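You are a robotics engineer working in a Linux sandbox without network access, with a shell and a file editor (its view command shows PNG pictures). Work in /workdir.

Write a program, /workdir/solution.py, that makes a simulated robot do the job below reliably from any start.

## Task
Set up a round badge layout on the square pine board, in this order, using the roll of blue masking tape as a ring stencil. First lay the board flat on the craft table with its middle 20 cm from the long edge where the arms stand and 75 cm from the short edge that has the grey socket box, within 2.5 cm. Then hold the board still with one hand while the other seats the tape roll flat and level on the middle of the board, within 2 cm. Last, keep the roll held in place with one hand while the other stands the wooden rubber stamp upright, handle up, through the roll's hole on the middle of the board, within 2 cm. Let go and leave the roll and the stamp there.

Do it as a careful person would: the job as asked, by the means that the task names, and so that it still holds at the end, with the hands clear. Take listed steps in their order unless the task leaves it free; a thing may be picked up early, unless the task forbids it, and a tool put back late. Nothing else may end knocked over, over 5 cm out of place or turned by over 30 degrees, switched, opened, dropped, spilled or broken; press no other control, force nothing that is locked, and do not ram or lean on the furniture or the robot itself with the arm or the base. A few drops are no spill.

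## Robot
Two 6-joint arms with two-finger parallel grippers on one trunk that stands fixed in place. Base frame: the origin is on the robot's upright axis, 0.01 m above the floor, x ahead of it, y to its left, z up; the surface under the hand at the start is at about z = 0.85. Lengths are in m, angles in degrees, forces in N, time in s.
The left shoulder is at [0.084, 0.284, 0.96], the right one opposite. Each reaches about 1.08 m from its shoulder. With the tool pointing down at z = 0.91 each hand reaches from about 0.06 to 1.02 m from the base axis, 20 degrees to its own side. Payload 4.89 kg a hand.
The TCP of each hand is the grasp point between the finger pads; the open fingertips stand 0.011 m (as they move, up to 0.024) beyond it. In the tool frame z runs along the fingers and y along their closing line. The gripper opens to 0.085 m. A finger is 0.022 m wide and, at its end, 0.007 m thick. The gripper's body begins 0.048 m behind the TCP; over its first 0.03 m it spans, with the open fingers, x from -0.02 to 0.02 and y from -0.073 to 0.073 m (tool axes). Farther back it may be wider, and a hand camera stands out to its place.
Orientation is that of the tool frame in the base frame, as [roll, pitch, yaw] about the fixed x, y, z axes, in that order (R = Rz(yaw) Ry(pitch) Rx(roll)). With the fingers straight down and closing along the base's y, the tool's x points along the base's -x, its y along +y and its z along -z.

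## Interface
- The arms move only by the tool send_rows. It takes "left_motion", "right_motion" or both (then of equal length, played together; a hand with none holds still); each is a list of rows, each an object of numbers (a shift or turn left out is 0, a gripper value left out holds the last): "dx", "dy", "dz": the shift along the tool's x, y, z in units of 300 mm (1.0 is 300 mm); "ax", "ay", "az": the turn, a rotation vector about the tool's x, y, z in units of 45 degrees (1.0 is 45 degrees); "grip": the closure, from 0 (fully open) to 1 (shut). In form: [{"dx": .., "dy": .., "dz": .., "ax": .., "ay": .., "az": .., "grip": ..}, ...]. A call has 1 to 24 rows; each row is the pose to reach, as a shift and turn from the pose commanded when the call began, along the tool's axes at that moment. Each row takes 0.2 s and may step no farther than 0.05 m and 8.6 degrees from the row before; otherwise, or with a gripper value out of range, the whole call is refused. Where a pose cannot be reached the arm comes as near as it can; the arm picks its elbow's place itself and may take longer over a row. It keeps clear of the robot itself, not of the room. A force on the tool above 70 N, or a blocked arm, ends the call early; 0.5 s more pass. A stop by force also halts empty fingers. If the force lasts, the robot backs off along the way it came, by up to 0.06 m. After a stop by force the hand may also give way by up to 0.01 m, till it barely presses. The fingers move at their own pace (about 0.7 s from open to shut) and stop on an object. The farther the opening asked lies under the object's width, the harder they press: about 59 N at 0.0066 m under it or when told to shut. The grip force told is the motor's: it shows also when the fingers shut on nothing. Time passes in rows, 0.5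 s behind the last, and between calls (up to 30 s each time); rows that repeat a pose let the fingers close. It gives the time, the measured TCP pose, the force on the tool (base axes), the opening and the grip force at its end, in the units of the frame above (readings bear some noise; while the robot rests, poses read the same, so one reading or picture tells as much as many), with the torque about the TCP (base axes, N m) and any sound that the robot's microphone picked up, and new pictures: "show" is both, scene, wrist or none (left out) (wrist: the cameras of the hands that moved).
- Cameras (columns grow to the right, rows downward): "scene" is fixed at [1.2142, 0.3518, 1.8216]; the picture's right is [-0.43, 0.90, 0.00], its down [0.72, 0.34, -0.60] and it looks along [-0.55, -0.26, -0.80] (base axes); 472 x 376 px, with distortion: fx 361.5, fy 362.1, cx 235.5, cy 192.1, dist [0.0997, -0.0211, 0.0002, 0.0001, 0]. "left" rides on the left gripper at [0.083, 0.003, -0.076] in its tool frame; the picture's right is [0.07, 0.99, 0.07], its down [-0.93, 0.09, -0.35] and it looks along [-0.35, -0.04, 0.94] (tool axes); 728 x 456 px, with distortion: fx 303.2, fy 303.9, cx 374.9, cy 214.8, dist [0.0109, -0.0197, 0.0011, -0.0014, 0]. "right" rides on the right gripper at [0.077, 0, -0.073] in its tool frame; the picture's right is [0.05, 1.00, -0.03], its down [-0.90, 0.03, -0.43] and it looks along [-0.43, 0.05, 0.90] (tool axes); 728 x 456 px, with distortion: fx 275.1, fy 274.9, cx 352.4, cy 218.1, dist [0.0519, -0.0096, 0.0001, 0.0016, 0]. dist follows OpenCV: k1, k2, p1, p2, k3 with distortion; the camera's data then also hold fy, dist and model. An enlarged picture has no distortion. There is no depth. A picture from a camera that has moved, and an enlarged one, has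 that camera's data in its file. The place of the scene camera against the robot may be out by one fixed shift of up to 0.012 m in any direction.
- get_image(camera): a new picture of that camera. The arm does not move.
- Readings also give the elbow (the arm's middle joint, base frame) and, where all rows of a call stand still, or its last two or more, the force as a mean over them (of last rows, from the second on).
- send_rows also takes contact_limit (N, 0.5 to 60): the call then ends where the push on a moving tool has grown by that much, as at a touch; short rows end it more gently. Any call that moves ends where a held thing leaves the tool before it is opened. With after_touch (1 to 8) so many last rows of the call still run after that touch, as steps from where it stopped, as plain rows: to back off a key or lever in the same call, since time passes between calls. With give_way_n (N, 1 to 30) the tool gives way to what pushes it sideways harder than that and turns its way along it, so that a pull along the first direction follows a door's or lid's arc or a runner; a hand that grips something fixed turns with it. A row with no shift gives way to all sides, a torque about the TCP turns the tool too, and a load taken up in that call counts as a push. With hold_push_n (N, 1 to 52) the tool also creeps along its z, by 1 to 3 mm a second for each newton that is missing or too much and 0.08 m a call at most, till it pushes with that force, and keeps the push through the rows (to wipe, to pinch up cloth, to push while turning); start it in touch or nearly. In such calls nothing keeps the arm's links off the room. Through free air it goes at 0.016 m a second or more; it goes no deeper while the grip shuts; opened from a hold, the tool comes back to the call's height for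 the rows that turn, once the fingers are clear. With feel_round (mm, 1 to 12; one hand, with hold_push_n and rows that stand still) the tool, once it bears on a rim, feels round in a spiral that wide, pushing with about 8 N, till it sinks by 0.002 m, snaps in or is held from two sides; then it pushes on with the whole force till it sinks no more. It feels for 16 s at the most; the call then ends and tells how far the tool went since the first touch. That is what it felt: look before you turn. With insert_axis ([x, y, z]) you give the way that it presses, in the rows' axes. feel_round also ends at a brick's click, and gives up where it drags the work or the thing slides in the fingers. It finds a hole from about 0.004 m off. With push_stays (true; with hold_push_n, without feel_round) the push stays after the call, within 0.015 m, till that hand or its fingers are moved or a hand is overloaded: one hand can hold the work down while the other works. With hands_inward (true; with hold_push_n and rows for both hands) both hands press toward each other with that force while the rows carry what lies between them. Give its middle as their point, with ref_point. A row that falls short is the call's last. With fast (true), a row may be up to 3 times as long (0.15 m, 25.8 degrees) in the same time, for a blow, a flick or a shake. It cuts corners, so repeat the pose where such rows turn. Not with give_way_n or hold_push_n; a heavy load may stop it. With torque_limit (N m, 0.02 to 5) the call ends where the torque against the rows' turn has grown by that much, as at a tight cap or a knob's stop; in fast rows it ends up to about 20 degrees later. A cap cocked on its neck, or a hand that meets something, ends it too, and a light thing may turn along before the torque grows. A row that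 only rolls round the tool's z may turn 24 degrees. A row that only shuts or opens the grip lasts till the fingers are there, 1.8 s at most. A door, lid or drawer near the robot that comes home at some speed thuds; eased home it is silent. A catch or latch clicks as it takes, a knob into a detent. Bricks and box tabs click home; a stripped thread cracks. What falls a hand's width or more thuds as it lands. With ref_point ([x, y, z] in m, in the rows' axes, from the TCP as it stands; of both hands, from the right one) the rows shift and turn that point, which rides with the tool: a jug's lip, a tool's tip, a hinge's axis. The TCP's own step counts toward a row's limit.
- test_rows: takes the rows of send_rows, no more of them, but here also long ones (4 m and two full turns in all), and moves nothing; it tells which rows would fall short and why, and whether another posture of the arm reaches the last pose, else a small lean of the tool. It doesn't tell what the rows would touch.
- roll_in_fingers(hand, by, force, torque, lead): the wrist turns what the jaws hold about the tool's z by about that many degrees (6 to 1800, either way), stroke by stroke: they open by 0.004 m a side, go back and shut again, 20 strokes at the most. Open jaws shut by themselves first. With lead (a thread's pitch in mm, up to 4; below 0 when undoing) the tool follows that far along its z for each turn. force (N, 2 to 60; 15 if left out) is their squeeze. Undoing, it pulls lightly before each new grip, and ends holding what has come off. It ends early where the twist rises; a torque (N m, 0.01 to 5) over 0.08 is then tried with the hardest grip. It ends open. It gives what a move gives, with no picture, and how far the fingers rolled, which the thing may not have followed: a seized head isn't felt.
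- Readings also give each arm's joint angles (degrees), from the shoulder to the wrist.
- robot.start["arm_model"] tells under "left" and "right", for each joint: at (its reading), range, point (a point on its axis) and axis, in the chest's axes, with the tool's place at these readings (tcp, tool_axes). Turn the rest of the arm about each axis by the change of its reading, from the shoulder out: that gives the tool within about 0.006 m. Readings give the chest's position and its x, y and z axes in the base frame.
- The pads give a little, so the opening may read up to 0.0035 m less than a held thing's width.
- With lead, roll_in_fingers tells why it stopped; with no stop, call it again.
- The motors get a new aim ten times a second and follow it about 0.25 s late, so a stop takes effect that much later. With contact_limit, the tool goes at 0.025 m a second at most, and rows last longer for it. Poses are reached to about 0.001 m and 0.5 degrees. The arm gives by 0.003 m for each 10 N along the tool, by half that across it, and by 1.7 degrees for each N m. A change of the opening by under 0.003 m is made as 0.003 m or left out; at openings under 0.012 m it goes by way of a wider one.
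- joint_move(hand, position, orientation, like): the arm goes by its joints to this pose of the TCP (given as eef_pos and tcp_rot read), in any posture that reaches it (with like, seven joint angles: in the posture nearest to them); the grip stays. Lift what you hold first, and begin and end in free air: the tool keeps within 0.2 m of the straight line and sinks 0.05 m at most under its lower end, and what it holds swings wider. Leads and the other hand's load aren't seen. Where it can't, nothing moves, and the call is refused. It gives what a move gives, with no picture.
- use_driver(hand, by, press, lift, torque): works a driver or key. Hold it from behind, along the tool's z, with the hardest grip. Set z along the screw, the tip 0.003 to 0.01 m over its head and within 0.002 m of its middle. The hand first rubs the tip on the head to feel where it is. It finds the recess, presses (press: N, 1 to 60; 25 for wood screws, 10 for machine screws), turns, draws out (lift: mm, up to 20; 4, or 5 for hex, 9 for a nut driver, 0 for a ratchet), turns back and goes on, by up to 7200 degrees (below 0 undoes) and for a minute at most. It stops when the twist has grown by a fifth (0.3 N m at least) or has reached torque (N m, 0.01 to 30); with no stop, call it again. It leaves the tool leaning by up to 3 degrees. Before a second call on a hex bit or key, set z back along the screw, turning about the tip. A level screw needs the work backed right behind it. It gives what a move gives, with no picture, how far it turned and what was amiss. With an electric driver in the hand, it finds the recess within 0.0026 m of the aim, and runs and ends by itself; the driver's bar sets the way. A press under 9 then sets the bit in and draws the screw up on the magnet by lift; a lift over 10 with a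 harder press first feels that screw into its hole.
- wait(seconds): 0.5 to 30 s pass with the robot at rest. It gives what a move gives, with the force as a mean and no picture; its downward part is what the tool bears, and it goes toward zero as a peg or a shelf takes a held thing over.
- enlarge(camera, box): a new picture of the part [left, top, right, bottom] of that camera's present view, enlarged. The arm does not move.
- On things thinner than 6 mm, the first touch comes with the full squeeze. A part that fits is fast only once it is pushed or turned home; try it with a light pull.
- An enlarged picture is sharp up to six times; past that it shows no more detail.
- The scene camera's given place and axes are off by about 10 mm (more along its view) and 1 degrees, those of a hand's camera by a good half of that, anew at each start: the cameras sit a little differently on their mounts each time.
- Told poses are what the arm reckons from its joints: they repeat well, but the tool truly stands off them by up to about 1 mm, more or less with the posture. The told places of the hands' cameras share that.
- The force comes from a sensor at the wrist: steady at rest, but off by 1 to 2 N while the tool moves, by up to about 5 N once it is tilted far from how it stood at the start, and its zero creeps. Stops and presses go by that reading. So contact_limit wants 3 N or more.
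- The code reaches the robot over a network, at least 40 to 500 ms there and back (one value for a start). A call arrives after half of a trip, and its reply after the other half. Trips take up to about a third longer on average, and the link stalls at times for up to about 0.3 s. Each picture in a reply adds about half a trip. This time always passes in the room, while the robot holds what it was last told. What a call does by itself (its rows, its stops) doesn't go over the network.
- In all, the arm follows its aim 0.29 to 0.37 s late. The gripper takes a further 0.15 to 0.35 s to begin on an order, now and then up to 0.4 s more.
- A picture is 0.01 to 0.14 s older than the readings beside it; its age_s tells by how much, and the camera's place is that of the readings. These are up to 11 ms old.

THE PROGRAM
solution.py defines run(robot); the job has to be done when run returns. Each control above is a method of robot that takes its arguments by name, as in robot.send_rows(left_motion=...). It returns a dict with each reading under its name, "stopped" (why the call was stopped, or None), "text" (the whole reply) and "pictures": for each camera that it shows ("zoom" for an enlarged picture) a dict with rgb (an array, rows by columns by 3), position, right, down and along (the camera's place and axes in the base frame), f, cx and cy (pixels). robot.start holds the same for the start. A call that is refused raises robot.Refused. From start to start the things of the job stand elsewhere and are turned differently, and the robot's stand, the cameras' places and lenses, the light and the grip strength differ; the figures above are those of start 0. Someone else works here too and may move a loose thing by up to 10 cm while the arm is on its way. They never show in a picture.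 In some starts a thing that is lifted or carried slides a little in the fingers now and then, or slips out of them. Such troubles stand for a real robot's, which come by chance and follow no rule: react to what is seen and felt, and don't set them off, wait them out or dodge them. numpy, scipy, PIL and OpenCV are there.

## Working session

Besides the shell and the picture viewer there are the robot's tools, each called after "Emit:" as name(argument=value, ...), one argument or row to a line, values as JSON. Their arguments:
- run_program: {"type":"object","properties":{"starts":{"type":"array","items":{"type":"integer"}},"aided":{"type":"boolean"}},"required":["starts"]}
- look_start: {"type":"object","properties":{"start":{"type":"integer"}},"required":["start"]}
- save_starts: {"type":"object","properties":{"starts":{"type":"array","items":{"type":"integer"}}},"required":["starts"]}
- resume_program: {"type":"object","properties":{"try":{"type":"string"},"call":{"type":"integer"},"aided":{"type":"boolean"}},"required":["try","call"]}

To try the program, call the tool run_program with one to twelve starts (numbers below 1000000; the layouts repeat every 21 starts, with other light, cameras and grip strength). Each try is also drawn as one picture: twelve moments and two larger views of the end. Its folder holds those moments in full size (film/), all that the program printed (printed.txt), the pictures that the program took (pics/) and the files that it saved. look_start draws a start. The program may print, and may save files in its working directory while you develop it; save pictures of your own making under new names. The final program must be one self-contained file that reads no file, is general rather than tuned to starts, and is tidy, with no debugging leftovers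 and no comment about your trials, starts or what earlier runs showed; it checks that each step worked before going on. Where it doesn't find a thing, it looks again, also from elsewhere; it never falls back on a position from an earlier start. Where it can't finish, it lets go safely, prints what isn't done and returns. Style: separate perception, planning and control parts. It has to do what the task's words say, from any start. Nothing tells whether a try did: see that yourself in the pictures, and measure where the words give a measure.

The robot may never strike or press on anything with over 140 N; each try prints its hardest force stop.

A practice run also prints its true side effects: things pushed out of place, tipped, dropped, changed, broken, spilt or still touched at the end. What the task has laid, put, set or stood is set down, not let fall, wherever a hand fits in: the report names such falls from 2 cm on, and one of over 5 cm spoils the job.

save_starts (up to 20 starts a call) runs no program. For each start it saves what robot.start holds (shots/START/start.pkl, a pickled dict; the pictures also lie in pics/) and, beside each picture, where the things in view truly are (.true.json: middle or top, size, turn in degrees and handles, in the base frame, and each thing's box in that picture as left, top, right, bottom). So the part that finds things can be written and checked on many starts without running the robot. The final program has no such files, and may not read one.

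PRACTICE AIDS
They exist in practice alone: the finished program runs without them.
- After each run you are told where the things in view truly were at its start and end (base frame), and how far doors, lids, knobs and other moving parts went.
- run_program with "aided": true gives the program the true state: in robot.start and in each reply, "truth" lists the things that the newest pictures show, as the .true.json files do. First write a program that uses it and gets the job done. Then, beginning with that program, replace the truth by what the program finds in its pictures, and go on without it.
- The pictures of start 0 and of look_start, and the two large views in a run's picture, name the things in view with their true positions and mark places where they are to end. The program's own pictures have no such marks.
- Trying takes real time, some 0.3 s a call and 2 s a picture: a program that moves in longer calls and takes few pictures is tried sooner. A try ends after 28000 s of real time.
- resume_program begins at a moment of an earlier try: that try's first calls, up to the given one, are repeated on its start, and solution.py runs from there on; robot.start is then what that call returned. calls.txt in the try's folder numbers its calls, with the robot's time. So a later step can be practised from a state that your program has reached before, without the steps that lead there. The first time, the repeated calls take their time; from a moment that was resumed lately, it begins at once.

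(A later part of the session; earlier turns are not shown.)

```bash
cd /workdir && wc -l src/*.py && cat src/a_head.py src/c1_view.py src/c2_table.py
```

```text
  155 src/a_head.py
  142 src/c1_view.py
  163 src/c2_table.py
  360 src/c3_things.py
   78 src/c4_scene.py
   59 src/p1_arm.py
  119 src/p2_space.py
  120 src/p3_push.py
  184 src/p4_grip.py
   97 src/r1_motion.py
  316 src/r2_job.py
 1793 total
"""Round badge layout: board on its mark, tape roll on the board, stamp in the roll.

The file has four parts: geometry, perception, planning and control.
Lengths are in m and angles in degrees. A hand's pose is [x, y, z, yaw, pitch, roll]
in the base frame. With all three angles zero the fingers point down and the camera is on
the robot's side; a positive pitch leans the hand so that the camera comes on top.
"""
from contextlib import contextmanager, suppress
from dataclasses import dataclass, field, replace
from itertools import combinations, permutations, product

import cv2
import numpy as np
from scipy import ndimage
from scipy.optimize import least_squares
from scipy.sparse import csr_matrix
from scipy.sparse.csgraph import dijkstra
from scipy.spatial import cKDTree
from scipy.spatial.distance import cdist
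from scipy.spatial.transform import Rotation

HANDS = ("left", "right")
OTHER = {"left": "right", "right": "left"}

# The task's measures.
FROM_LONG_EDGE, FROM_SHORT_EDGE = 0.20, 0.75
BOARD_TOLERANCE, CENTRE_TOLERANCE, MOST_TILT = 0.025, 0.02, 4

# Nominal sizes of the things; their scale is measured in the pictures.
BOARD_HALF, BOARD_HEIGHT = 0.095, 0.012
ROLL_OUTER, ROLL_CORE, ROLL_HOLE, ROLL_HEIGHT = 0.056, 0.041, 0.038, 0.025
BLOCK_HALF, BLOCK_HEIGHT = (0.0305, 0.014), 0.019
KNOB_RADIUS, KNOB_HEIGHT = 0.0155, 0.0625

FULL_OPENING, FINGER_HALF_WIDTH, FINGER_THICKNESS = 0.085, 0.011, 0.007

# The part of the room that is mapped, and the map's cells.
WORKSPACE = np.array([[0.40, -0.95], [1.20, 0.95]])
MAP_CELL, MAP_LAYER = 0.005, 0.01
MAP_HEIGHTS = np.arange(0.005, 0.26, MAP_LAYER)


class Trouble(Exception):
    """A step cannot go on as planned."""


# ======================================================================================
# Geometry
# ======================================================================================

def heading(angle):
    """Unit vectors in the plane."""
    angle = np.radians(angle)
    return np.stack([np.cos(angle), np.sin(angle)], -1)


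def bearing(vector):
    vector = np.asarray(vector)
    return np.degrees(np.arctan2(vector[..., 1], vector[..., 0]))


def turned(vector, angle):
    """Plane vectors turned about the upright axis."""
    vector = np.asarray(vector, float)
    return vector[..., :1] * heading(angle) + vector[..., 1:] * heading(np.add(angle, 90))


def wrapped(angle, period=360):
    return (angle + period / 2) % period - period / 2


def length(vector):
    return np.linalg.norm(vector, axis=-1)


def unit(vector):
    return vector / np.maximum(length(vector), 1e-12)[..., None]


def at_height(xy, z):
    xy = np.asarray(xy, float)
    return np.concatenate([xy, np.broadcast_to(z, xy.shape[:-1])[..., None]], -1)


def make_pose(xy, z, yaw=0.0, pitch=0.0, roll=0.0):
    return np.array([xy[0], xy[1], z, yaw, pitch, roll], float)


def raised(pose, by):
    return pose + [0, 0, by, 0, 0, 0]


def rotation(angles):
    return Rotation.from_euler("ZYX", angles, degrees=True).as_matrix()


FINGERS_DOWN = np.diag([-1.0, 1.0, -1.0])


def tool_axes(pose):
    """The tool's axes, as columns, for one pose or a list of poses."""
    return rotation(np.asarray(pose)[..., 3:]) @ FINGERS_DOWN


def tool_angles(axes):
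    return Rotation.from_matrix(axes @ FINGERS_DOWN).as_euler("ZYX", degrees=True)


def pose_from_reading(reading, hand):
    axes = Rotation.from_euler("xyz", reading[f"{hand}_tcp_rot"], degrees=True).as_matrix()
    return np.r_[reading[f"{hand}_eef_pos"], tool_angles(axes)]


def fingertip_reach(opening):
    """How far the fingertips stand beyond the TCP; they swing on an arc as they close."""
    return np.sqrt(0.057 ** 2 - (opening / 2 - 0.006) ** 2) - 0.0329


def fingertips_at(points, angles, opening):
    """Poses with these angles whose fingertips are centred on the points and reach down to them."""
    poses = np.c_[points, angles]
    axes = tool_axes(poses)
    poses[:, :3] -= fingertip_reach(opening) * axes[:, :, 2]
    poses[:, 2] += np.abs(axes[:, 2, :2]) @ [FINGER_HALF_WIDTH, opening / 2 + FINGER_THICKNESS]
    return poses


def finger_balls(opening):
    """Balls [x, y, z, radius] in the tool frame that cover the fingers and the palm."""
    tip, y = fingertip_reach(opening), opening / 2
    one = [[x, y + 0.005, tip - back, 0.0075]
           for x in (-0.005, 0.005) for back in (0.007, 0.018, 0.03)]
    one += [[0, y + 0.016, tip - 0.048, 0.018], [0, y / 2 + 0.032, -0.06, 0.02],
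            [0, y / 2 + 0.008, -0.055, 0.02], [0, 0.05, -0.088, 0.02]]
    return np.vstack([one, np.multiply(one, [1, -1, 1, 1]), [0, 0, -0.07, 0.024]])


# Balls in the tool frame round the gripper's barrel, its cable box and the camera.
BARREL_BALLS = np.array(
    [[0, 0, -z, 0.043] for z in (0.115, 0.15, 0.185, 0.22, 0.26)]
    + [[-0.04, 0, -0.095, 0.025], [-0.04, 0, -0.12, 0.025],
       [0.085, 0, -0.088, 0.029], [0.055, 0, -0.11, 0.016]])
BARREL_RIM = np.array([[*(0.028 * heading(angle)), -0.078, 0.01] for angle in range(-75, 76, 30)])


def between(poses, step, turn=6.0):
    """Poses along straight lines through the given ones, without the first."""
    path = []
    for start, end in zip(poses[:-1], poses[1:]):
        change = end - start
        count = int(np.ceil(max(length(change[:3]) / step, np.abs(change[3:]).sum() / turn, 1)))
        path.append(start + np.arange(1, count + 1)[:, None] / count * change)
    return np.vstack(path)


# ======================================================================================
# Perception
# ======================================================================================

class View:
    """One picture of a hand camera and the means to project into it."""

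    def __init__(self, picture, hand, pose, opening):
        self.hand, self.pose, self.opening = hand, pose, opening
        self.rgb = np.ascontiguousarray(picture["rgb"], np.uint8)
        self.told_place = np.array(picture["position"], float)
        axes = np.array([picture["right"], picture["down"], picture["along"]], float).T
        self.told_axes = Rotation.from_matrix(axes).as_matrix()
        self.place, self.axes = self.told_place, self.told_axes
        self.focal = np.array([picture["f"], picture.get("fy", picture["f"])], float)
        self.centre = np.array([picture["cx"], picture["cy"]], float)
        self.dist = np.array(picture.get("dist", np.zeros(5)), float)
        self.free_depth = np.full(self.rgb.shape[:2], np.inf, np.float32)
        balls = np.vstack([finger_balls(opening), BARREL_RIM])
        self.hide(pose[:3] + balls[:, :3] @ tool_axes(pose).T, balls[:, 3] + 0.007)
        # Brightness, yellowness and redness, as logarithms: light shifts them evenly.
        red, green, blue = cv2.split(np.log(cv2.GaussianBlur(self.rgb + np.float32(6), (0, 0), 0.7)))
        self.tones = cv2.merge([(red + 2 * green + blue) / 4, (red + green) / 2 - blue, red - green])
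        self.paper = None

    def balance(self, paper):
        """Make the tones zero on the paper that covers the table."""
        self.paper = paper
        self.tones -= paper

    def correct(self, mount):
        """Apply a correction of the mount: a shift and a turn in the camera's own axes."""
        self.place = self.told_place + self.told_axes @ mount[:3]
        self.axes = self.told_axes @ Rotation.from_rotvec(mount[3:]).as_matrix()

    def hide(self, centres, radii):
        """Leave out what lies behind these balls."""
        for centre, radius in zip(centres, radii):
            sight = unit(centre - self.place)
            if sight @ self.axes[:, 2] > 0.35:
                side = unit(np.cross(sight, self.axes[:, 0]))
                rim = centre + radius * heading(np.arange(0, 360, 20)) @ [side, np.cross(sight, side)]
                cover = cv2.fillPoly(np.full_like(self.free_depth, np.inf),
                                     [self.project(rim)[0].astype(np.int32)],
                                     (centre - self.place) @ self.axes[:, 2] - radius)
                self.free_depth = np.minimum(self.free_depth, cover)

    def project(self, points):
        """Pixels of the points, and whether each is in sight."""
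        local = ((points - self.place) @ self.axes).astype(np.float32)
        depth = np.maximum(local[..., 2], 1e-3)
        x, y = local[..., 0] / depth, local[..., 1] / depth
        k1, k2, p1, p2, k3 = self.dist.tolist()
        r2 = np.minimum(x * x + y * y, 2.6)
        radial = 1 + r2 * (k1 + r2 * (k2 + r2 * k3)) + 2 * (p1 * y + p2 * x)
        pixels = np.stack([x * radial + p2 * r2, y * radial + p1 * r2], -1)
        pixels = pixels * self.focal.astype(np.float32) + self.centre.astype(np.float32)
        rows, columns = self.free_depth.shape
        column = np.clip(pixels[..., 0], 0, columns - 1).astype(int)
        row = np.clip(pixels[..., 1], 0, rows - 1).astype(int)
        inside = (r2 < 2.5) & (column > 0) & (column < columns - 2) & (row > 0) & (row < rows - 2)
        return pixels, inside & (depth < self.free_depth[row, column])

    def sample(self, points, image=None):
        """The tones, or another image of this view, at the points; and which are in sight."""
        image = self.tones if image is None else image
        pixels, seen = self.project(points)
        grid = np.resize(pixels, (seen.size // 1024 + 1, 1024, 2))
        values = cv2.remap(image, grid, None, cv2.INTER_LINEAR, borderMode=cv2.BORDER_REPLICATE)
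        values = values.reshape(-1, *image.shape[2:])[:seen.size]
        return values.reshape(seen.shape + image.shape[2:]), seen

    def sight_lines(self, pixels):
        """Unit vectors through the pixels, in the camera's axes."""
        flat = ((np.asarray(pixels, float) - self.centre) / self.focal).reshape(-1, 1, 2)
        flat = cv2.undistortPointsIter(flat, np.eye(3), self.dist, None, None,
                                       (cv2.TERM_CRITERIA_COUNT, 20, 0))
        return unit(at_height(flat[:, 0], 1))


def matched_sight_lines(views):
    """Features that two pictures share: the pictures' numbers and the two sight lines."""
    sift, features = cv2.SIFT_create(1500, contrastThreshold=0.012), []
    for view in views:
        grey = cv2.createCLAHE(2.0, (6, 4)).apply(cv2.cvtColor(view.rgb, cv2.COLOR_RGB2GRAY))
        points, marks = sift.detectAndCompute(grey, np.uint8(np.isinf(view.free_depth)))
        features.append((view.sight_lines([point.pt for point in points]),
                         np.sqrt(marks / marks.sum(1, keepdims=True))))
    numbers, lines = [], []
    for i, j in combinations(range(len(views)), 2):
        for best, second in cv2.BFMatcher().knnMatch(features[i][1], features[j][1], k=2):
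            if best.distance < 0.75 * second.distance:
                numbers.append((i, j))
                lines.append((features[i][0][best.queryIdx], features[j][0][best.trainIdx]))
    return np.array(numbers), np.array(lines)


def calibrate_mount(views):
    """The mount correction that makes matched sight lines meet, and where they meet."""
    numbers, lines = matched_sight_lines(views)
    usual = np.r_[[0.005] * 3, [0.01] * 3]

    def rays(mount):
        for view in views:
            view.correct(mount)
        axes = np.array([view.axes for view in views])[numbers]
        return (np.array([view.place for view in views])[numbers],
                np.einsum("mkij,mkj->mki", axes, lines))

    def misses(mount):
        origin, ray = rays(mount)
        normal = np.cross((origin[:, 1] - origin[:, 0])[:, None], ray)
        return views[0].focal[0] * (normal[:, 0] * ray[:, 1]).sum(1) / length(length(normal))

    mount = np.zeros(6)
    for gate, scale in ((15, 3.0), (4, 0.8), (1.5, 0.4)):
        keep = np.abs(misses(mount)) < gate
        mount = least_squares(lambda m: np.r_[misses(m)[keep], 0.3 * scale * m / usual], mount,
                              loss="cauchy", f_scale=scale, x_scale=usual).x
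    origin, ray = rays(mount)
    normal = np.cross(ray[:, 0], ray[:, 1])
    far = (np.cross(origin[:, 1] - origin[:, 0], ray[:, 1]) * normal).sum(1) / length(normal) ** 2
    good = (np.abs(misses(mount)) < 1) & (length(normal) > 0.2) & (far > 0)
    return mount, (origin[:, 0] + far[:, None] * ray[:, 0])[good]


class Camera:
    """A hand's camera, calibrated from a series of its own views."""

    def __init__(self, views):
        self.views = views
        self.mount, self.features = calibrate_mount(views)
        axes = tool_axes(views[0].pose)
        self.eye = (views[0].place - views[0].pose[:3]) @ axes
        # The middle of that part of the picture which the fingers leave free.
        self.sight = views[0].axes @ unit(np.array([0, -0.12, 1])) @ axes

    def adjust(self, view):
        view.correct(self.mount)
        view.balance(np.median([each.paper for each in self.views], 0))


def plane_grid(low, high, cell):
    return np.stack(np.meshgrid(np.arange(low[0], high[0], cell),
                                np.arange(low[1], high[1], cell), indexing="ij"), -1)


def balance_on(views, points):
    """Balance the views of one camera, given points that mostly lie on the table's paper."""
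    samples = [tones[seen] for tones, seen in (view.sample(points) for view in views)]
    for view, own in zip(views, samples):
        view.balance(np.median(own if len(own) > 30 else np.vstack(samples), 0))


def mosaic(views, grid, z):
    """The median tones on a level plane, zero where no view shows it."""
    layers, sights = [], []
    for view in views:
        tones, seen = view.sample(at_height(grid, z))
        seen &= length(grid - view.place[:2]) < 1.5 * (view.place[2] - z)
        layers.append(np.where(seen[..., None], tones, np.inf))
        sights.append(seen)
    layers, count = np.sort(layers, 0), np.sum(sights, 0)[None, ..., None]
    middle = sum(np.take_along_axis(layers, index // 2, 0) for index in (count - 1, count)) / 2
    return np.where(count > 0, middle, 0)[0].astype(np.float32), count[0, ..., 0] > 0


@dataclass
class Table:
    """The top, from the corner between the near long edge and the short edge on the right."""
    corner: np.ndarray
    yaw: float
    z: float

    def local(self, xy):
        """Distances from the long edge and from the short edge."""
        return turned(xy - self.corner, -self.yaw)

    def place(self, local):
        return self.corner + turned(local, self.yaw)


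def table_from_edges(views, z, cell=0.003):
    """The two edges at which the paper ends and the greyer floor begins, or None."""
    grid = plane_grid(*WORKSPACE, cell)
    tones, seen = mosaic(views, grid, z)
    slope = np.stack(np.gradient(cv2.GaussianBlur(np.clip(tones[..., 1], -0.2, 0), (0, 0), 1)), -1)
    edge = (length(slope) > 0.008) & ndimage.binary_erosion(seen, iterations=4)

    def strongest_line(angle, among):
        offset = grid[among] @ heading(angle)
        votes = np.bincount(np.round((offset + 2) / 0.001).astype(int),
                            slope[among] @ heading(angle), 4000)
        votes = ndimage.gaussian_filter1d(votes, 2.5)
        return votes.max(), votes.argmax() * 0.001 - 2

    yaw = max(np.arange(-20, 20, 0.1), key=lambda angle: strongest_line(angle, edge)[0])
    long_votes, long_edge = strongest_line(yaw, edge)
    depth = grid @ heading(yaw) - long_edge
    short_votes, short_edge = strongest_line(yaw + 90, edge & (depth > 0) & (depth < 0.28))
    if long_votes < 2 or short_votes < 0.5:
        return None
    return Table(turned([long_edge, short_edge], yaw), yaw, z)


def find_table(views, features):
    """The top's height from the features on it, then its edges."""
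    levels = np.arange(0.78, 0.94, 0.0005)
    z = levels[np.exp(-0.5 * ((features[:, 2] - levels[:, None]) / 0.002) ** 2).sum(1).argmax()]
    under_hands = np.array([view.pose[:2] for view in views])
    middle = plane_grid(np.percentile(under_hands, [45, 0], 0).diagonal(), under_hands.max(0), 0.01)
    for hand in HANDS:
        balance_on([view for view in views if view.hand == hand], at_height(middle, z))
    table = table_from_edges(views, z)
    if table is None:
        return None
    # A camera in front of the table takes the table's side for more of the top.
    overhead = [view for view in views if table.local(view.place[:2])[0] > 0]
    return (table_from_edges(overhead, z) if overhead else None) or table


def shows_socket_box(views, table):
    """Whether something grey of a socket box's width stands on the table's short edge."""
    band = table.place(plane_grid((0.02, 0.008), (0.6, 0.024), 0.004))
    grey = (mosaic(views, band, table.z)[0][..., 1] < -0.1).mean(1) > 0.7
    return ndimage.binary_erosion(grey, np.ones(15)).any()


def disc(width):
    return cv2.getStructuringElement(cv2.MORPH_ELLIPSE, (width, width))


def unlike_paper(view):
    """The pixels that show something else than the paper, in light or shade."""
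    tones = cv2.GaussianBlur(view.tones, (0, 0), 1.0)
    # The light's colour drifts over the table: compare with the paper nearby.
    likely = (np.abs(tones) < (0.85, 0.13, 0.06)).all(-1) & (tones[..., 1] < 0.06)
    weight = cv2.blur(likely.astype(np.float32), (71, 71))[..., None]
    nearby = cv2.blur(tones * likely[..., None], (71, 71)) / (weight + 0.05)
    _, yellow, red = cv2.split(tones - nearby)
    glare = cv2.dilate(view.rgb.max(2), disc(5)) > 250
    tinted = (yellow < -0.06) | (yellow > 0.18) | (np.abs(red) > np.where(glare, 0.2, 0.065))
    odd = (tinted | (tones[..., 0] < -0.85)).astype(np.uint8)
    odd = cv2.morphologyEx(odd, cv2.MORPH_OPEN, np.ones((3, 3)))
    return cv2.dilate(cv2.morphologyEx(odd, cv2.MORPH_CLOSE, disc(11)), np.ones((3, 3)))


class Silhouettes:
    """What one view shows of the table's plane: paper or board, something else, or nothing."""
    low, high = WORKSPACE[0], WORKSPACE[1] + 0.25
    UNSEEN, CLEAR, EXPLAINED, UNEXPLAINED = range(4)

    def __init__(self, view, table, board):
        grid = plane_grid(self.low, self.high, MAP_CELL / 2)
        points = at_height(grid, table.z)
        odd, seen = view.sample(points, unlike_paper(view))
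        wood = length(grid - board.xy) < board.radius + 0.02
        wood[wood] = board.coloured(view.sample(points[wood])[0]) & (board.distance(points[wood]) < 0.012)
        seen &= ((table.local(grid) > 0.004) & (table.local(grid) < (0.75, 1.75))).all(-1)
        self.marks = np.uint8(seen * np.where((odd == 0) | wood, self.CLEAR, self.UNEXPLAINED))
        self.nadir, self.height = (view.place[:2] - self.low) / MAP_CELL, view.place[2] - table.z

    def _casting(self, height):
        spread = self.height / max(self.height - height, 1e-3)
        return 2 * np.c_[spread * np.eye(2), (1 - spread) * self.nadir[::-1]]

    def behind(self, shape, height):
        """The marks that lie behind the map's cells at this height."""
        return cv2.warpAffine(self.marks, self._casting(height), shape[::-1],
                              flags=cv2.INTER_NEAREST | cv2.WARP_INVERSE_MAP)

    def explain(self, solid, height):
        cast = cv2.warpAffine(cv2.dilate(np.uint8(solid), disc(5)), self._casting(height),
                              self.marks.shape[::-1])
        self.marks[(cast > 0) & (self.marks == self.UNEXPLAINED)] = self.EXPLAINED


def height_map(views, table, board):
    """How high something stands on each cell of the map, built up layer by layer.

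    A cell is solid if hardly any view sees the paper through it and if it, or a cell near it,
    accounts for parts of the silhouettes that nothing lower accounts for. With strong evidence
    it needs nothing under it, since the paper shows through clear bottles.
    """
    over_table = (table.local(plane_grid(*WORKSPACE, MAP_CELL)) > 0).all(-1)
    silhouettes = [Silhouettes(view, table, board) for view in views]
    layers, heights = [], np.zeros(over_table.shape)
    for height in MAP_HEIGHTS:
        marks = np.array([each.behind(over_table.shape, height) for each in silhouettes])
        sights, clear = (marks != Silhouettes.UNSEEN).sum(0), (marks == Silhouettes.CLEAR).sum(0)
        below = layers[-1] if layers else np.zeros_like(over_table)
        hull = over_table & (clear <= 0.18 * sights) & ((sights >= 3) | below)
        fresh = np.float32(hull & (marks == Silhouettes.UNEXPLAINED))
        witnesses = np.sum([cv2.boxFilter(each, -1, (17, 17), normalize=False) > 2.5 for each in fresh], 0)
        rooted = hull & ndimage.binary_dilation(below)
        free_standing = ndimage.binary_opening(fresh.sum(0) >= 2, np.ones((2, 2))) & (witnesses >= 3)
        sure = free_standing | (rooted & (witnesses >= np.minimum((sights - 1) / 4, 2)))
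        layers.append(ndimage.binary_dilation(sure, iterations=10, mask=rooted))
        heights[layers[-1]] = height + MAP_LAYER / 2
        if len(layers) > 3:
            for each in silhouettes:
                each.explain(layers[-4], height - 3 * MAP_LAYER)
    return heights
```

```bash
cd /workdir && cat src/c3_things.py src/c4_scene.py
```

```text
def circle(radius, z, count=48):
    """Points of a level circle and its tangents, anticlockwise from above."""
    angles = np.arange(count) * 360 / count
    return at_height(radius * heading(angles), z), at_height(heading(angles + 90), 0)


def segment(start, end, count):
    points = np.linspace(start, end, count + 2)[1:-1]
    return points, np.broadcast_to(unit(np.subtract(end, start)), points.shape)


def joined(curves):
    return tuple(np.concatenate(part) for part in zip(*curves))


@dataclass
class Thing:
    """A thing's pose. Each kind tells how it differs from its ground and how it is outlined."""
    foot: np.ndarray = field(default_factory=lambda: np.zeros(3))
    axes: np.ndarray = field(default_factory=lambda: np.eye(3))
    scale: float = 1.0
    support: float = 0.0

    # A step in the tones counts as an edge where its weighted length is over 1.
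    edge_weights = np.float32([16, 25, 30])
    least_in_sight, least_support = 0.6, 0.75

    @staticmethod
    def edge_step(outward_slope):
        return length(outward_slope)

    @staticmethod
    def coloured(tones):
        return (tones[..., 1] > -0.08) & (tones[..., 0] > -0.9) & (np.abs(tones[..., 2]) < 0.35)

    @classmethod
    def postures(cls):
        """Ways in which the thing may come to rest over the origin."""
        return [cls()]

    def placed(self, xy, z, yaw):
        """The thing turned about the origin and shifted from there."""
        turn = rotation([yaw, 0, 0])
        return replace(self, foot=at_height(xy, z) + turn @ self.foot, axes=turn @ self.axes)

    def swung(self, pivot, rotation_vector):
        turn = Rotation.from_rotvec(rotation_vector).as_matrix()
        return replace(self, foot=pivot + turn @ (self.foot - pivot), axes=turn @ self.axes)

    def spun(self, angle):
        return self.swung(self.foot, [0, 0, np.radians(angle)])

    @property
    def xy(self):
        return self.foot[:2]

    @property
    def yaw(self):
        return bearing(self.axes[:2, 0])

    @property
    def tilt(self):
        return np.degrees(np.arccos(np.clip(self.axes[2, 2], -1, 1)))

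    @property
    def level(self):
        return self.tilt < 0.1

    def world(self, local):
        return self.foot + self.scale * np.asarray(local) @ self.axes.T

    def local(self, points):
        return (points - self.foot) @ self.axes / self.scale

    def distance(self, points):
        return self.scale * self.own_distance(self.local(points))

    def contour(self, view):
        """Points of the outline in this view and their outward normals, across the sight."""
        points, tangents = self.outline(self.local(view.place))
        points = self.world(points)
        return points, unit(np.cross(points - view.place, tangents @ self.axes.T))


class Board(Thing):
    name = "board"
    least_in_sight, least_support = 0.78, 0.8
    yaws, radius = np.arange(0, 90, 2.5), BOARD_HALF * 2 ** 0.5
    corners = radius * heading(np.arange(45, 450, 90))

    @staticmethod
    def slices(xy):
        return [(BOARD_HEIGHT, np.abs(xy).max(-1) < BOARD_HALF)]

    def outline(self, eye):
        corners = at_height(self.corners, BOARD_HEIGHT)
        return joined(segment(start, end, 20) for start, end in zip(corners, corners[1:]))

    @staticmethod
    def own_distance(local):
        return box_distance(local, (BOARD_HALF, BOARD_HALF), BOARD_HEIGHT)


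class Roll(Thing):
    name = "tape roll"
    edge_weights = np.float32([0, 6, 0])
    least_in_sight = 0.45
    yaws, radius = [0], ROLL_OUTER
    grip_centre = np.array([0, 0, ROLL_HEIGHT / 2])
    balls = np.c_[circle(ROLL_OUTER - 0.011, ROLL_HEIGHT / 2, 16)[0], np.full(16, 0.013)]

    @staticmethod
    def edge_step(outward_slope):
        return outward_slope[..., 1]

    @staticmethod
    def coloured(tones):
        return tones[..., 1] < -0.4

    @staticmethod
    def slices(xy):
        return [(ROLL_HEIGHT, (length(xy) > ROLL_CORE) & (length(xy) < ROLL_OUTER))]

    def outline(self, eye):
        outer, tangents = circle(ROLL_OUTER, ROLL_HEIGHT)
        outer[outer[:, :2] @ eye[:2] > ROLL_OUTER ** 2, 2] = 0
        return joined([(outer, tangents), (circle(ROLL_CORE, ROLL_HEIGHT)[0], -tangents)])

    @staticmethod
    def own_distance(local):
        off_wall = length(local[..., :2]) - (ROLL_OUTER + ROLL_HOLE) / 2
        section = np.stack([off_wall, np.zeros_like(off_wall), local[..., 2]], -1)
        return box_distance(section, ((ROLL_OUTER - ROLL_HOLE) / 2, 1), ROLL_HEIGHT)


class Stamp(Thing):
    name = "stamp"
    radius = np.hypot(*BLOCK_HALF)
    knob = grip_centre = np.array([0, 0, KNOB_HEIGHT])
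    balls = np.vstack([np.c_[circle(radius - 0.011, 0.01, 10)[0], np.full(10, 0.011)],
                       [0, 0, 0.035, 0.011], [*knob, KNOB_RADIUS]])
    lying_angles = [0, 0, 89], [0, 0, -89], [0, 108, 0], [0, -108, 0]

    @property
    def yaws(self):
        return np.arange(0, 180 if self.level else 360, 7.5)

    def coloured(self, tones):
        if self.level:
            return Thing.coloured(tones)
        # Once it has fallen over, it also shows its white label and its red rubber.
        return ~Roll.coloured(tones) & ((tones[..., 0] > -0.9) | (tones[..., 2] > 0.35))

    @classmethod
    def postures(cls):
        tilts = (18, 38, 57, 74, 89, 105, 120)
        return [cls()] + [cls.tipped(tilt * way) for tilt, way in product(tilts, np.eye(3)[1:])]

    @classmethod
    def tipped(cls, angles, over_origin=0.6 * KNOB_HEIGHT):
        """The stamp on the ground at these angles, with that point of its axis over the origin."""
        axes = rotation(angles)
        lowest = min(axes[2, 2], 0) * BLOCK_HEIGHT - np.abs(axes[2, :2]) @ BLOCK_HALF
        lowest = min(lowest, axes[2, 2] * KNOB_HEIGHT - KNOB_RADIUS)
        return cls(-at_height(axes[:2, 2] * over_origin, lowest), axes)

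    def slices(self, xy):
        block, knob = self.world([[0, 0, 0.7 * BLOCK_HEIGHT], self.knob])
        upright_lines = np.array([at_height(xy, z) for z in block[2] + np.arange(-0.03, 0.03, 0.004)])
        over_block = box_distance(self.local(upright_lines), BLOCK_HALF, BLOCK_HEIGHT).min(0) < 0.001
        return [(block[2], over_block), (knob[2], length(xy - knob[:2]) < KNOB_RADIUS)]

    def outline(self, eye):
        half = np.array([*BLOCK_HALF, BLOCK_HEIGHT / 2 - 0.002])
        middle = np.array([0, 0, BLOCK_HEIGHT / 2 + 0.001])
        faces = np.vstack([np.eye(3), -np.eye(3)])
        shown = faces @ (eye - middle) > np.tile(half, 2)
        edges = []
        for front, back in product(faces[shown], faces[~shown]):
            along = np.cross(front, back) * half
            if along.any():
                edge = middle + (front + back) * half
                edges.append(segment(edge - along, edge + along, int(length(along) / 0.002)))
        block, block_tangents = joined(edges)
        sight = unit(self.knob - eye)
        side = unit(np.cross(sight, [1, 0.1, 0]))
        frame = np.array([side, np.cross(side, sight), sight])
        knob, knob_tangents = (part @ frame for part in circle(KNOB_RADIUS, 0, 36))
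        points = np.vstack([block, knob + self.knob])
        tangents = np.vstack([block_tangents, knob_tangents])
        # Keep the points beside which the eye looks past the stamp.
        beside = points + 0.003 * unit(np.cross(points - eye, tangents))
        ray = beside[:, None] + np.arange(-0.08, 0.08, 0.004)[:, None] * unit(beside - eye)[:, None]
        free = self.own_distance(ray).min(1) > 0
        return points[free], tangents[free]

    @classmethod
    def own_distance(cls, local):
        girth = np.interp(local[..., 2], [0, 0.001, 0.038, KNOB_HEIGHT, KNOB_HEIGHT + 0.001],
                          [-1, 0.009, 0.007, KNOB_RADIUS, -1])
        return np.minimum.reduce([box_distance(local, BLOCK_HALF, BLOCK_HEIGHT),
                                  length(local[..., :2]) - girth,
                                  length(local - cls.knob) - KNOB_RADIUS])


def box_distance(local, half, height):
    """The signed distance from a box that stands on the origin."""
    beyond = np.abs(local - [0, 0, height / 2]) - [*half, height / 2]
    return length(np.maximum(beyond, 0)) + np.minimum(beyond.max(-1), 0)


def edge_directions(image):
    """Per pixel the direction of its edge as a doubled angle, with the edge's squared step."""
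    down, across = (np.atleast_3d(slope) for slope in np.gradient(image, axis=(0, 1)))
    return np.stack([down * down - across * across, 2 * down * across]).sum(-1)


def plane_evidence(kind, views, grid, z):
    """On a level plane: the views' mean edge directions, and how often it has the kind's colour."""
    edges = np.zeros((2,) + grid.shape[:2], np.float32)
    colour, count = np.zeros((2,) + grid.shape[:2], np.float32)
    for view in views:
        tones, seen = view.sample(at_height(grid, z))
        seen &= length(grid - view.place[:2]) < (1.2 if len(views) > 1 else 3) * (view.place[2] - z)
        seen = cv2.erode(seen.astype(np.uint8), np.ones((3, 3)))
        found = edge_directions(cv2.GaussianBlur(tones, (0, 0), 0.8) * kind.edge_weights)
        edges += seen * found / (np.hypot(*found) + 0.12)
        colour += seen * kind.coloured(tones)
        count += seen
    return edges / np.maximum(count, max(1, len(views) / 6)), (colour + 0.01) / (count + 0.01)


def likely_places(model, views, region, z, cell=0.002):
    """The few places on a ground at which the pictures show most of the model's outline."""
    grid = plane_grid(*region, cell)
    reach = cell * np.ceil(model.radius / cell + 10)
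    patch = plane_grid((-reach, -reach), (reach + cell / 2,) * 2, cell)
    slices = [(plane_evidence(model, views, grid, z + height), np.float32(shape))
              for height, shape in model.slices(patch)]
    scores = np.ones((len(model.yaws),) + grid.shape[:2], np.float32)

    def matched(image, kernel):
        return cv2.filter2D(image, -1, kernel, borderType=cv2.BORDER_CONSTANT)

    for score, yaw in zip(scores, model.yaws):
        for (edges, colour), shape in slices:
            shape = cv2.GaussianBlur(ndimage.rotate(shape, yaw, reshape=False, order=1), (0, 0), 1)
            border = edge_directions(shape)
            outlined = sum(map(matched, edges, border)) / np.hypot(*border).sum()
            score *= np.maximum(outlined, 0) * (matched(colour, shape) / shape.sum()) ** 2
    best, yaws = scores.max(0), np.take(model.yaws, scores.argmax(0))
    peaks = np.argwhere((best == ndimage.maximum_filter(best, 5)) & (best > 0.4 * best.max()))
    peaks = sorted(map(tuple, peaks), key=lambda peak: -best[peak])[:10]
    return [replace(model.placed(grid[peak], z, yaws[peak]), support=best[peak]) for peak in peaks]


def measure_edges(thing, view, reach):
    """For the outline's points in sight: the offset of the best edge nearby and its step."""
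    points, normals = thing.contour(view)
    pixel = length(thing.foot - view.place) / view.focal[0]
    blur = max(reach / 6, 0.7 * pixel)
    offsets = np.arange(-reach - 2 * blur, reach + 2.25 * blur, blur / 2)
    along = unit(np.cross(normals, points - view.place))
    strip = (points[:, None, None] + offsets[:, None, None] * normals[:, None, None]
             + np.arange(-3, 4)[:, None] * blur * along[:, None, None])
    tones, seen = view.sample(strip)
    seen = seen.all((1, 2))
    tones = tones[seen] * thing.edge_weights * 2.5 * np.hypot(1, 1.3 * pixel / blur)
    slope = 2 * ndimage.gaussian_filter1d(tones.mean(2), 2, axis=1, order=1, mode="nearest")
    drift = ndimage.gaussian_filter1d(tones[:, :, -1] - tones[:, :, 0], 2, axis=1) / 6
    step = thing.edge_step(slope) - 1.5 * length(drift)
    peak = (step * np.exp(-0.5 * (offsets / reach) ** 2))[:, 4:-4].argmax(1) + 4
    before, top, after = (step[np.arange(len(peak)), peak + shift] for shift in (-1, 0, 1))
    fine = np.clip((after - before) / np.maximum(4 * top - 2 * before - 2 * after, 1e-9), -1, 1)
    return points[seen], normals[seen], offsets[peak] + fine * blur / 2, top


def share_in_sight(thing, view):
    points, normals = thing.contour(view)
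    return view.project(points + 0.004 * normals)[1].mean()


# How far a fit is expected to shift a thing along x, y and z, turn it about them and scale it.
LEVEL = np.array([0.01, 0.01, 0, 0, 0, 0.3, 0.015])
ASKEW = np.array([0.01, 0.01, 0.003, 0.1, 0.1, 0.3, 0])
IN_HAND = np.array([0.0003, 0.0003, 0.001, 0.03, 0.03, 0.03, 0])
SLID_IN_HAND = np.array([0.001, 0.001, 0.002, 0.1, 0.1, 0.1, 0])

# A thing's support is the share of its outline that lies on edges; so much is no chance.
SURE_SUPPORT = 0.9


def fit_outline(thing, views, freedom=LEVEL, first_reach=0.006, pivot=None):
    """Shift the thing, turn it about the pivot and scale it till its outline lies on the edges."""
    total, noise = np.zeros(7), 0.001
    for reach in np.geomspace(first_reach, 0.0035, round(first_reach / 0.0015)):
        points, normals, offsets, steps = joined(measure_edges(thing, view, reach) for view in views)
        if len(points) < 15:
            return replace(thing, support=0.0)
        centre = thing.foot if pivot is None else pivot
        arms = points - centre
        slopes = np.c_[normals, np.cross(arms, normals), (arms * normals).sum(1)] * freedom
        trust, change = np.clip(steps - 0.3, 0, 1), np.zeros(7)
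        for spread in np.geomspace(reach, 0.0008, 6):
            weighted = slopes.T * trust / (1 + ((offsets - slopes @ change) / spread) ** 2) / noise ** 2
            change = np.linalg.solve(weighted @ slopes + np.eye(7), weighted @ offsets - total)
        on_edge = (np.abs(offsets - slopes @ change) < 0.002) & (steps > 0.6)
        total += change
        shift, turn, (growth,) = np.split(change * freedom, [3, 6])
        thing = thing.swung(centre, turn)
        thing = replace(thing, foot=thing.foot + shift, scale=thing.scale * (1 + growth),
                        support=on_edge.mean())
    return thing if abs(thing.scale - 1) < 0.1 else replace(thing, support=0.0)


def best_supported(fits):
    fits = [fit for fit in fits if fit.support > fit.least_support]
    return max(fits, key=lambda fit: fit.support, default=None)


def clear_views(thing, views):
    """The three nearest views that show enough of the thing."""
    views = [view for view in views if share_in_sight(thing, view) > thing.least_in_sight]
    return sorted(views, key=lambda view: length(view.place[:2] - thing.xy))[:3]


def best_guess(guesses, views):
    """The guess that the views bear out best when it is fitted to each of them, or None."""
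    found = []
    for guess in guesses:
        freedom = LEVEL if guess.level else ASKEW
        fits = [fit_outline(guess, [view], freedom) for view in clear_views(guess, views)]
        if fits and np.median([fit.support for fit in fits]) > guess.least_support - 0.15:
            found += fits
    return best_supported(found)


def best_guess_in_space(guesses, views):
    """The guess that fits several views at once best, level or not; or None."""
    fits = []
    for guess in guesses:
        clear = clear_views(guess, views)
        if len(clear) > 1:
            askew = fit_outline(guess, clear, ASKEW, 0.012)
            level = fit_outline(guess, clear) if guess.level else askew
            fits.append(level if level.support > askew.support - 0.05 else askew)
    return best_supported(fits)


def find_in_hand(expected, views, pose):
    """A gripped thing, which may have turned about the pads of the hand in this pose; or None."""
    _, closing, along = tool_axes(pose).T
    pads = pose[:3] + 0.008 * along
    fits = [fit_outline(expected, views, IN_HAND, 0.005, pads)]
    if fits[0].support < SURE_SUPPORT:
        fits += [fit_outline(expected.swung(pads, swing * closing), views, SLID_IN_HAND, reach, pads)
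                 for swing, reach in product(np.radians([0, -15, 15, -30, 30]), (0.01, 0.02))]
    return best_supported(fits)


class Scene:
    """What is known of the work place: the table, the job's things and the clutter."""

    def __init__(self, table, things, heights):
        self.table, self.things = table, things
        self.mark = table.place([FROM_LONG_EDGE, FROM_SHORT_EDGE])
        cells, clutter = plane_grid(*WORKSPACE, MAP_CELL), heights > 0
        for thing in things.values():
            own = thing.distance(at_height(cells, table.z + 0.005)) < 0.012
            clutter &= ~ndimage.binary_fill_holes(own)
        patches, _ = ndimage.label(clutter, np.ones((3, 3)))
        clutter &= (np.bincount(patches.ravel()) >= 10)[patches]
        self.clutter_outlines = cells[clutter & ~ndimage.binary_erosion(clutter)]
        # A tall thing may be a bottle, with a nozzle too thin to show in the silhouettes.
        tops = heights * clutter + 0.035 * ndimage.binary_erosion(heights > 0.145)
        solid = np.arange(MAP_HEIGHTS[0], 0.42, MAP_LAYER) < tops[..., None]
        self.distances = ndimage.distance_transform_edt(~solid, (MAP_CELL, MAP_CELL, MAP_LAYER))

    def clutter_distance(self, points):
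        origin = at_height(WORKSPACE[0], self.table.z + MAP_HEIGHTS[0])
        index = (points - origin) / (MAP_CELL, MAP_CELL, MAP_LAYER)
        return ndimage.map_coordinates(self.distances, np.moveaxis(index, -1, 0), order=1, mode="nearest")

    @property
    def board_middle(self):
        return self.things[Board].world([0, 0, BOARD_HEIGHT])

    def ground(self, xy):
        """The height of the table or the board under these points."""
        on_board = self.things[Board].distance(at_height(xy, self.table.z + 0.005)) < 0
        return np.where(on_board, self.board_middle[2], self.table.z)

    def in_place(self, kind):
        """Whether the thing is where the task wants it, with a margin for errors of sight."""
        thing = self.things[kind]
        if kind is Board:
            return length(thing.xy - self.mark) < 0.7 * BOARD_TOLERANCE
        return thing.tilt < MOST_TILT and length(thing.foot - self.board_middle) < 0.6 * CENTRE_TOLERANCE

    def level_guesses(self, kind, views, region):
        if kind is Board:
            return likely_places(Board(), views, region, self.table.z)
        return [guess for z in (self.table.z, self.board_middle[2])
                for guess in likely_places(kind(), views, region, z) if self.ground(guess.xy) == z]

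    def fallen_guesses(self, kind, views, region):
        """How the thing may have come to rest on the table, on the board, on the roll or in it."""
        roll = self.things[Roll]
        grounds = self.table.z, self.board_middle[2], roll.foot[2] + ROLL_HEIGHT
        guesses = sorted((guess for model, z in product(kind.postures(), grounds)
                          for guess in likely_places(model, views, region, z)),
                         key=lambda guess: -guess.support)[:40]
        if kind is Stamp:
            neck_on_rim = Stamp.tipped([0, 0, 57], over_origin=0)
            guesses += [neck_on_rim.placed(roll.xy, roll.foot[2], yaw) for yaw in range(0, 360, 15)]
        return guesses

    def update(self, kind, views, within):
        """Look for the thing round its last known place; whether it was found."""
        last = self.things[kind]
        region = np.clip(last.xy + np.c_[[-1, 1]] * (within + kind.radius), *WORKSPACE)
        found = best_guess([*self.level_guesses(kind, views, region), last], views)
        # A fair fit where the thing was not seen before may be the wood's grain.
        seen_there = found and last.support and length(found.foot - last.foot) < 0.01
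        if not (seen_there or found and found.support > SURE_SUPPORT):
            if len(views) == 1:
                return False
            if kind is not Board:
                found = best_guess_in_space(self.fallen_guesses(kind, views, region) + [found or last], views)
        self.things[kind] = found or last
        return found is not None

    def contradicts(self, kind, view):
        """Whether the view shows that the thing is no longer where it was."""
        _, _, offsets, steps = measure_edges(self.things[kind], view, 0.007)
        return len(steps) > 12 and ((np.abs(offsets) < 0.006) & (steps > 0.6)).mean() < 0.6
```

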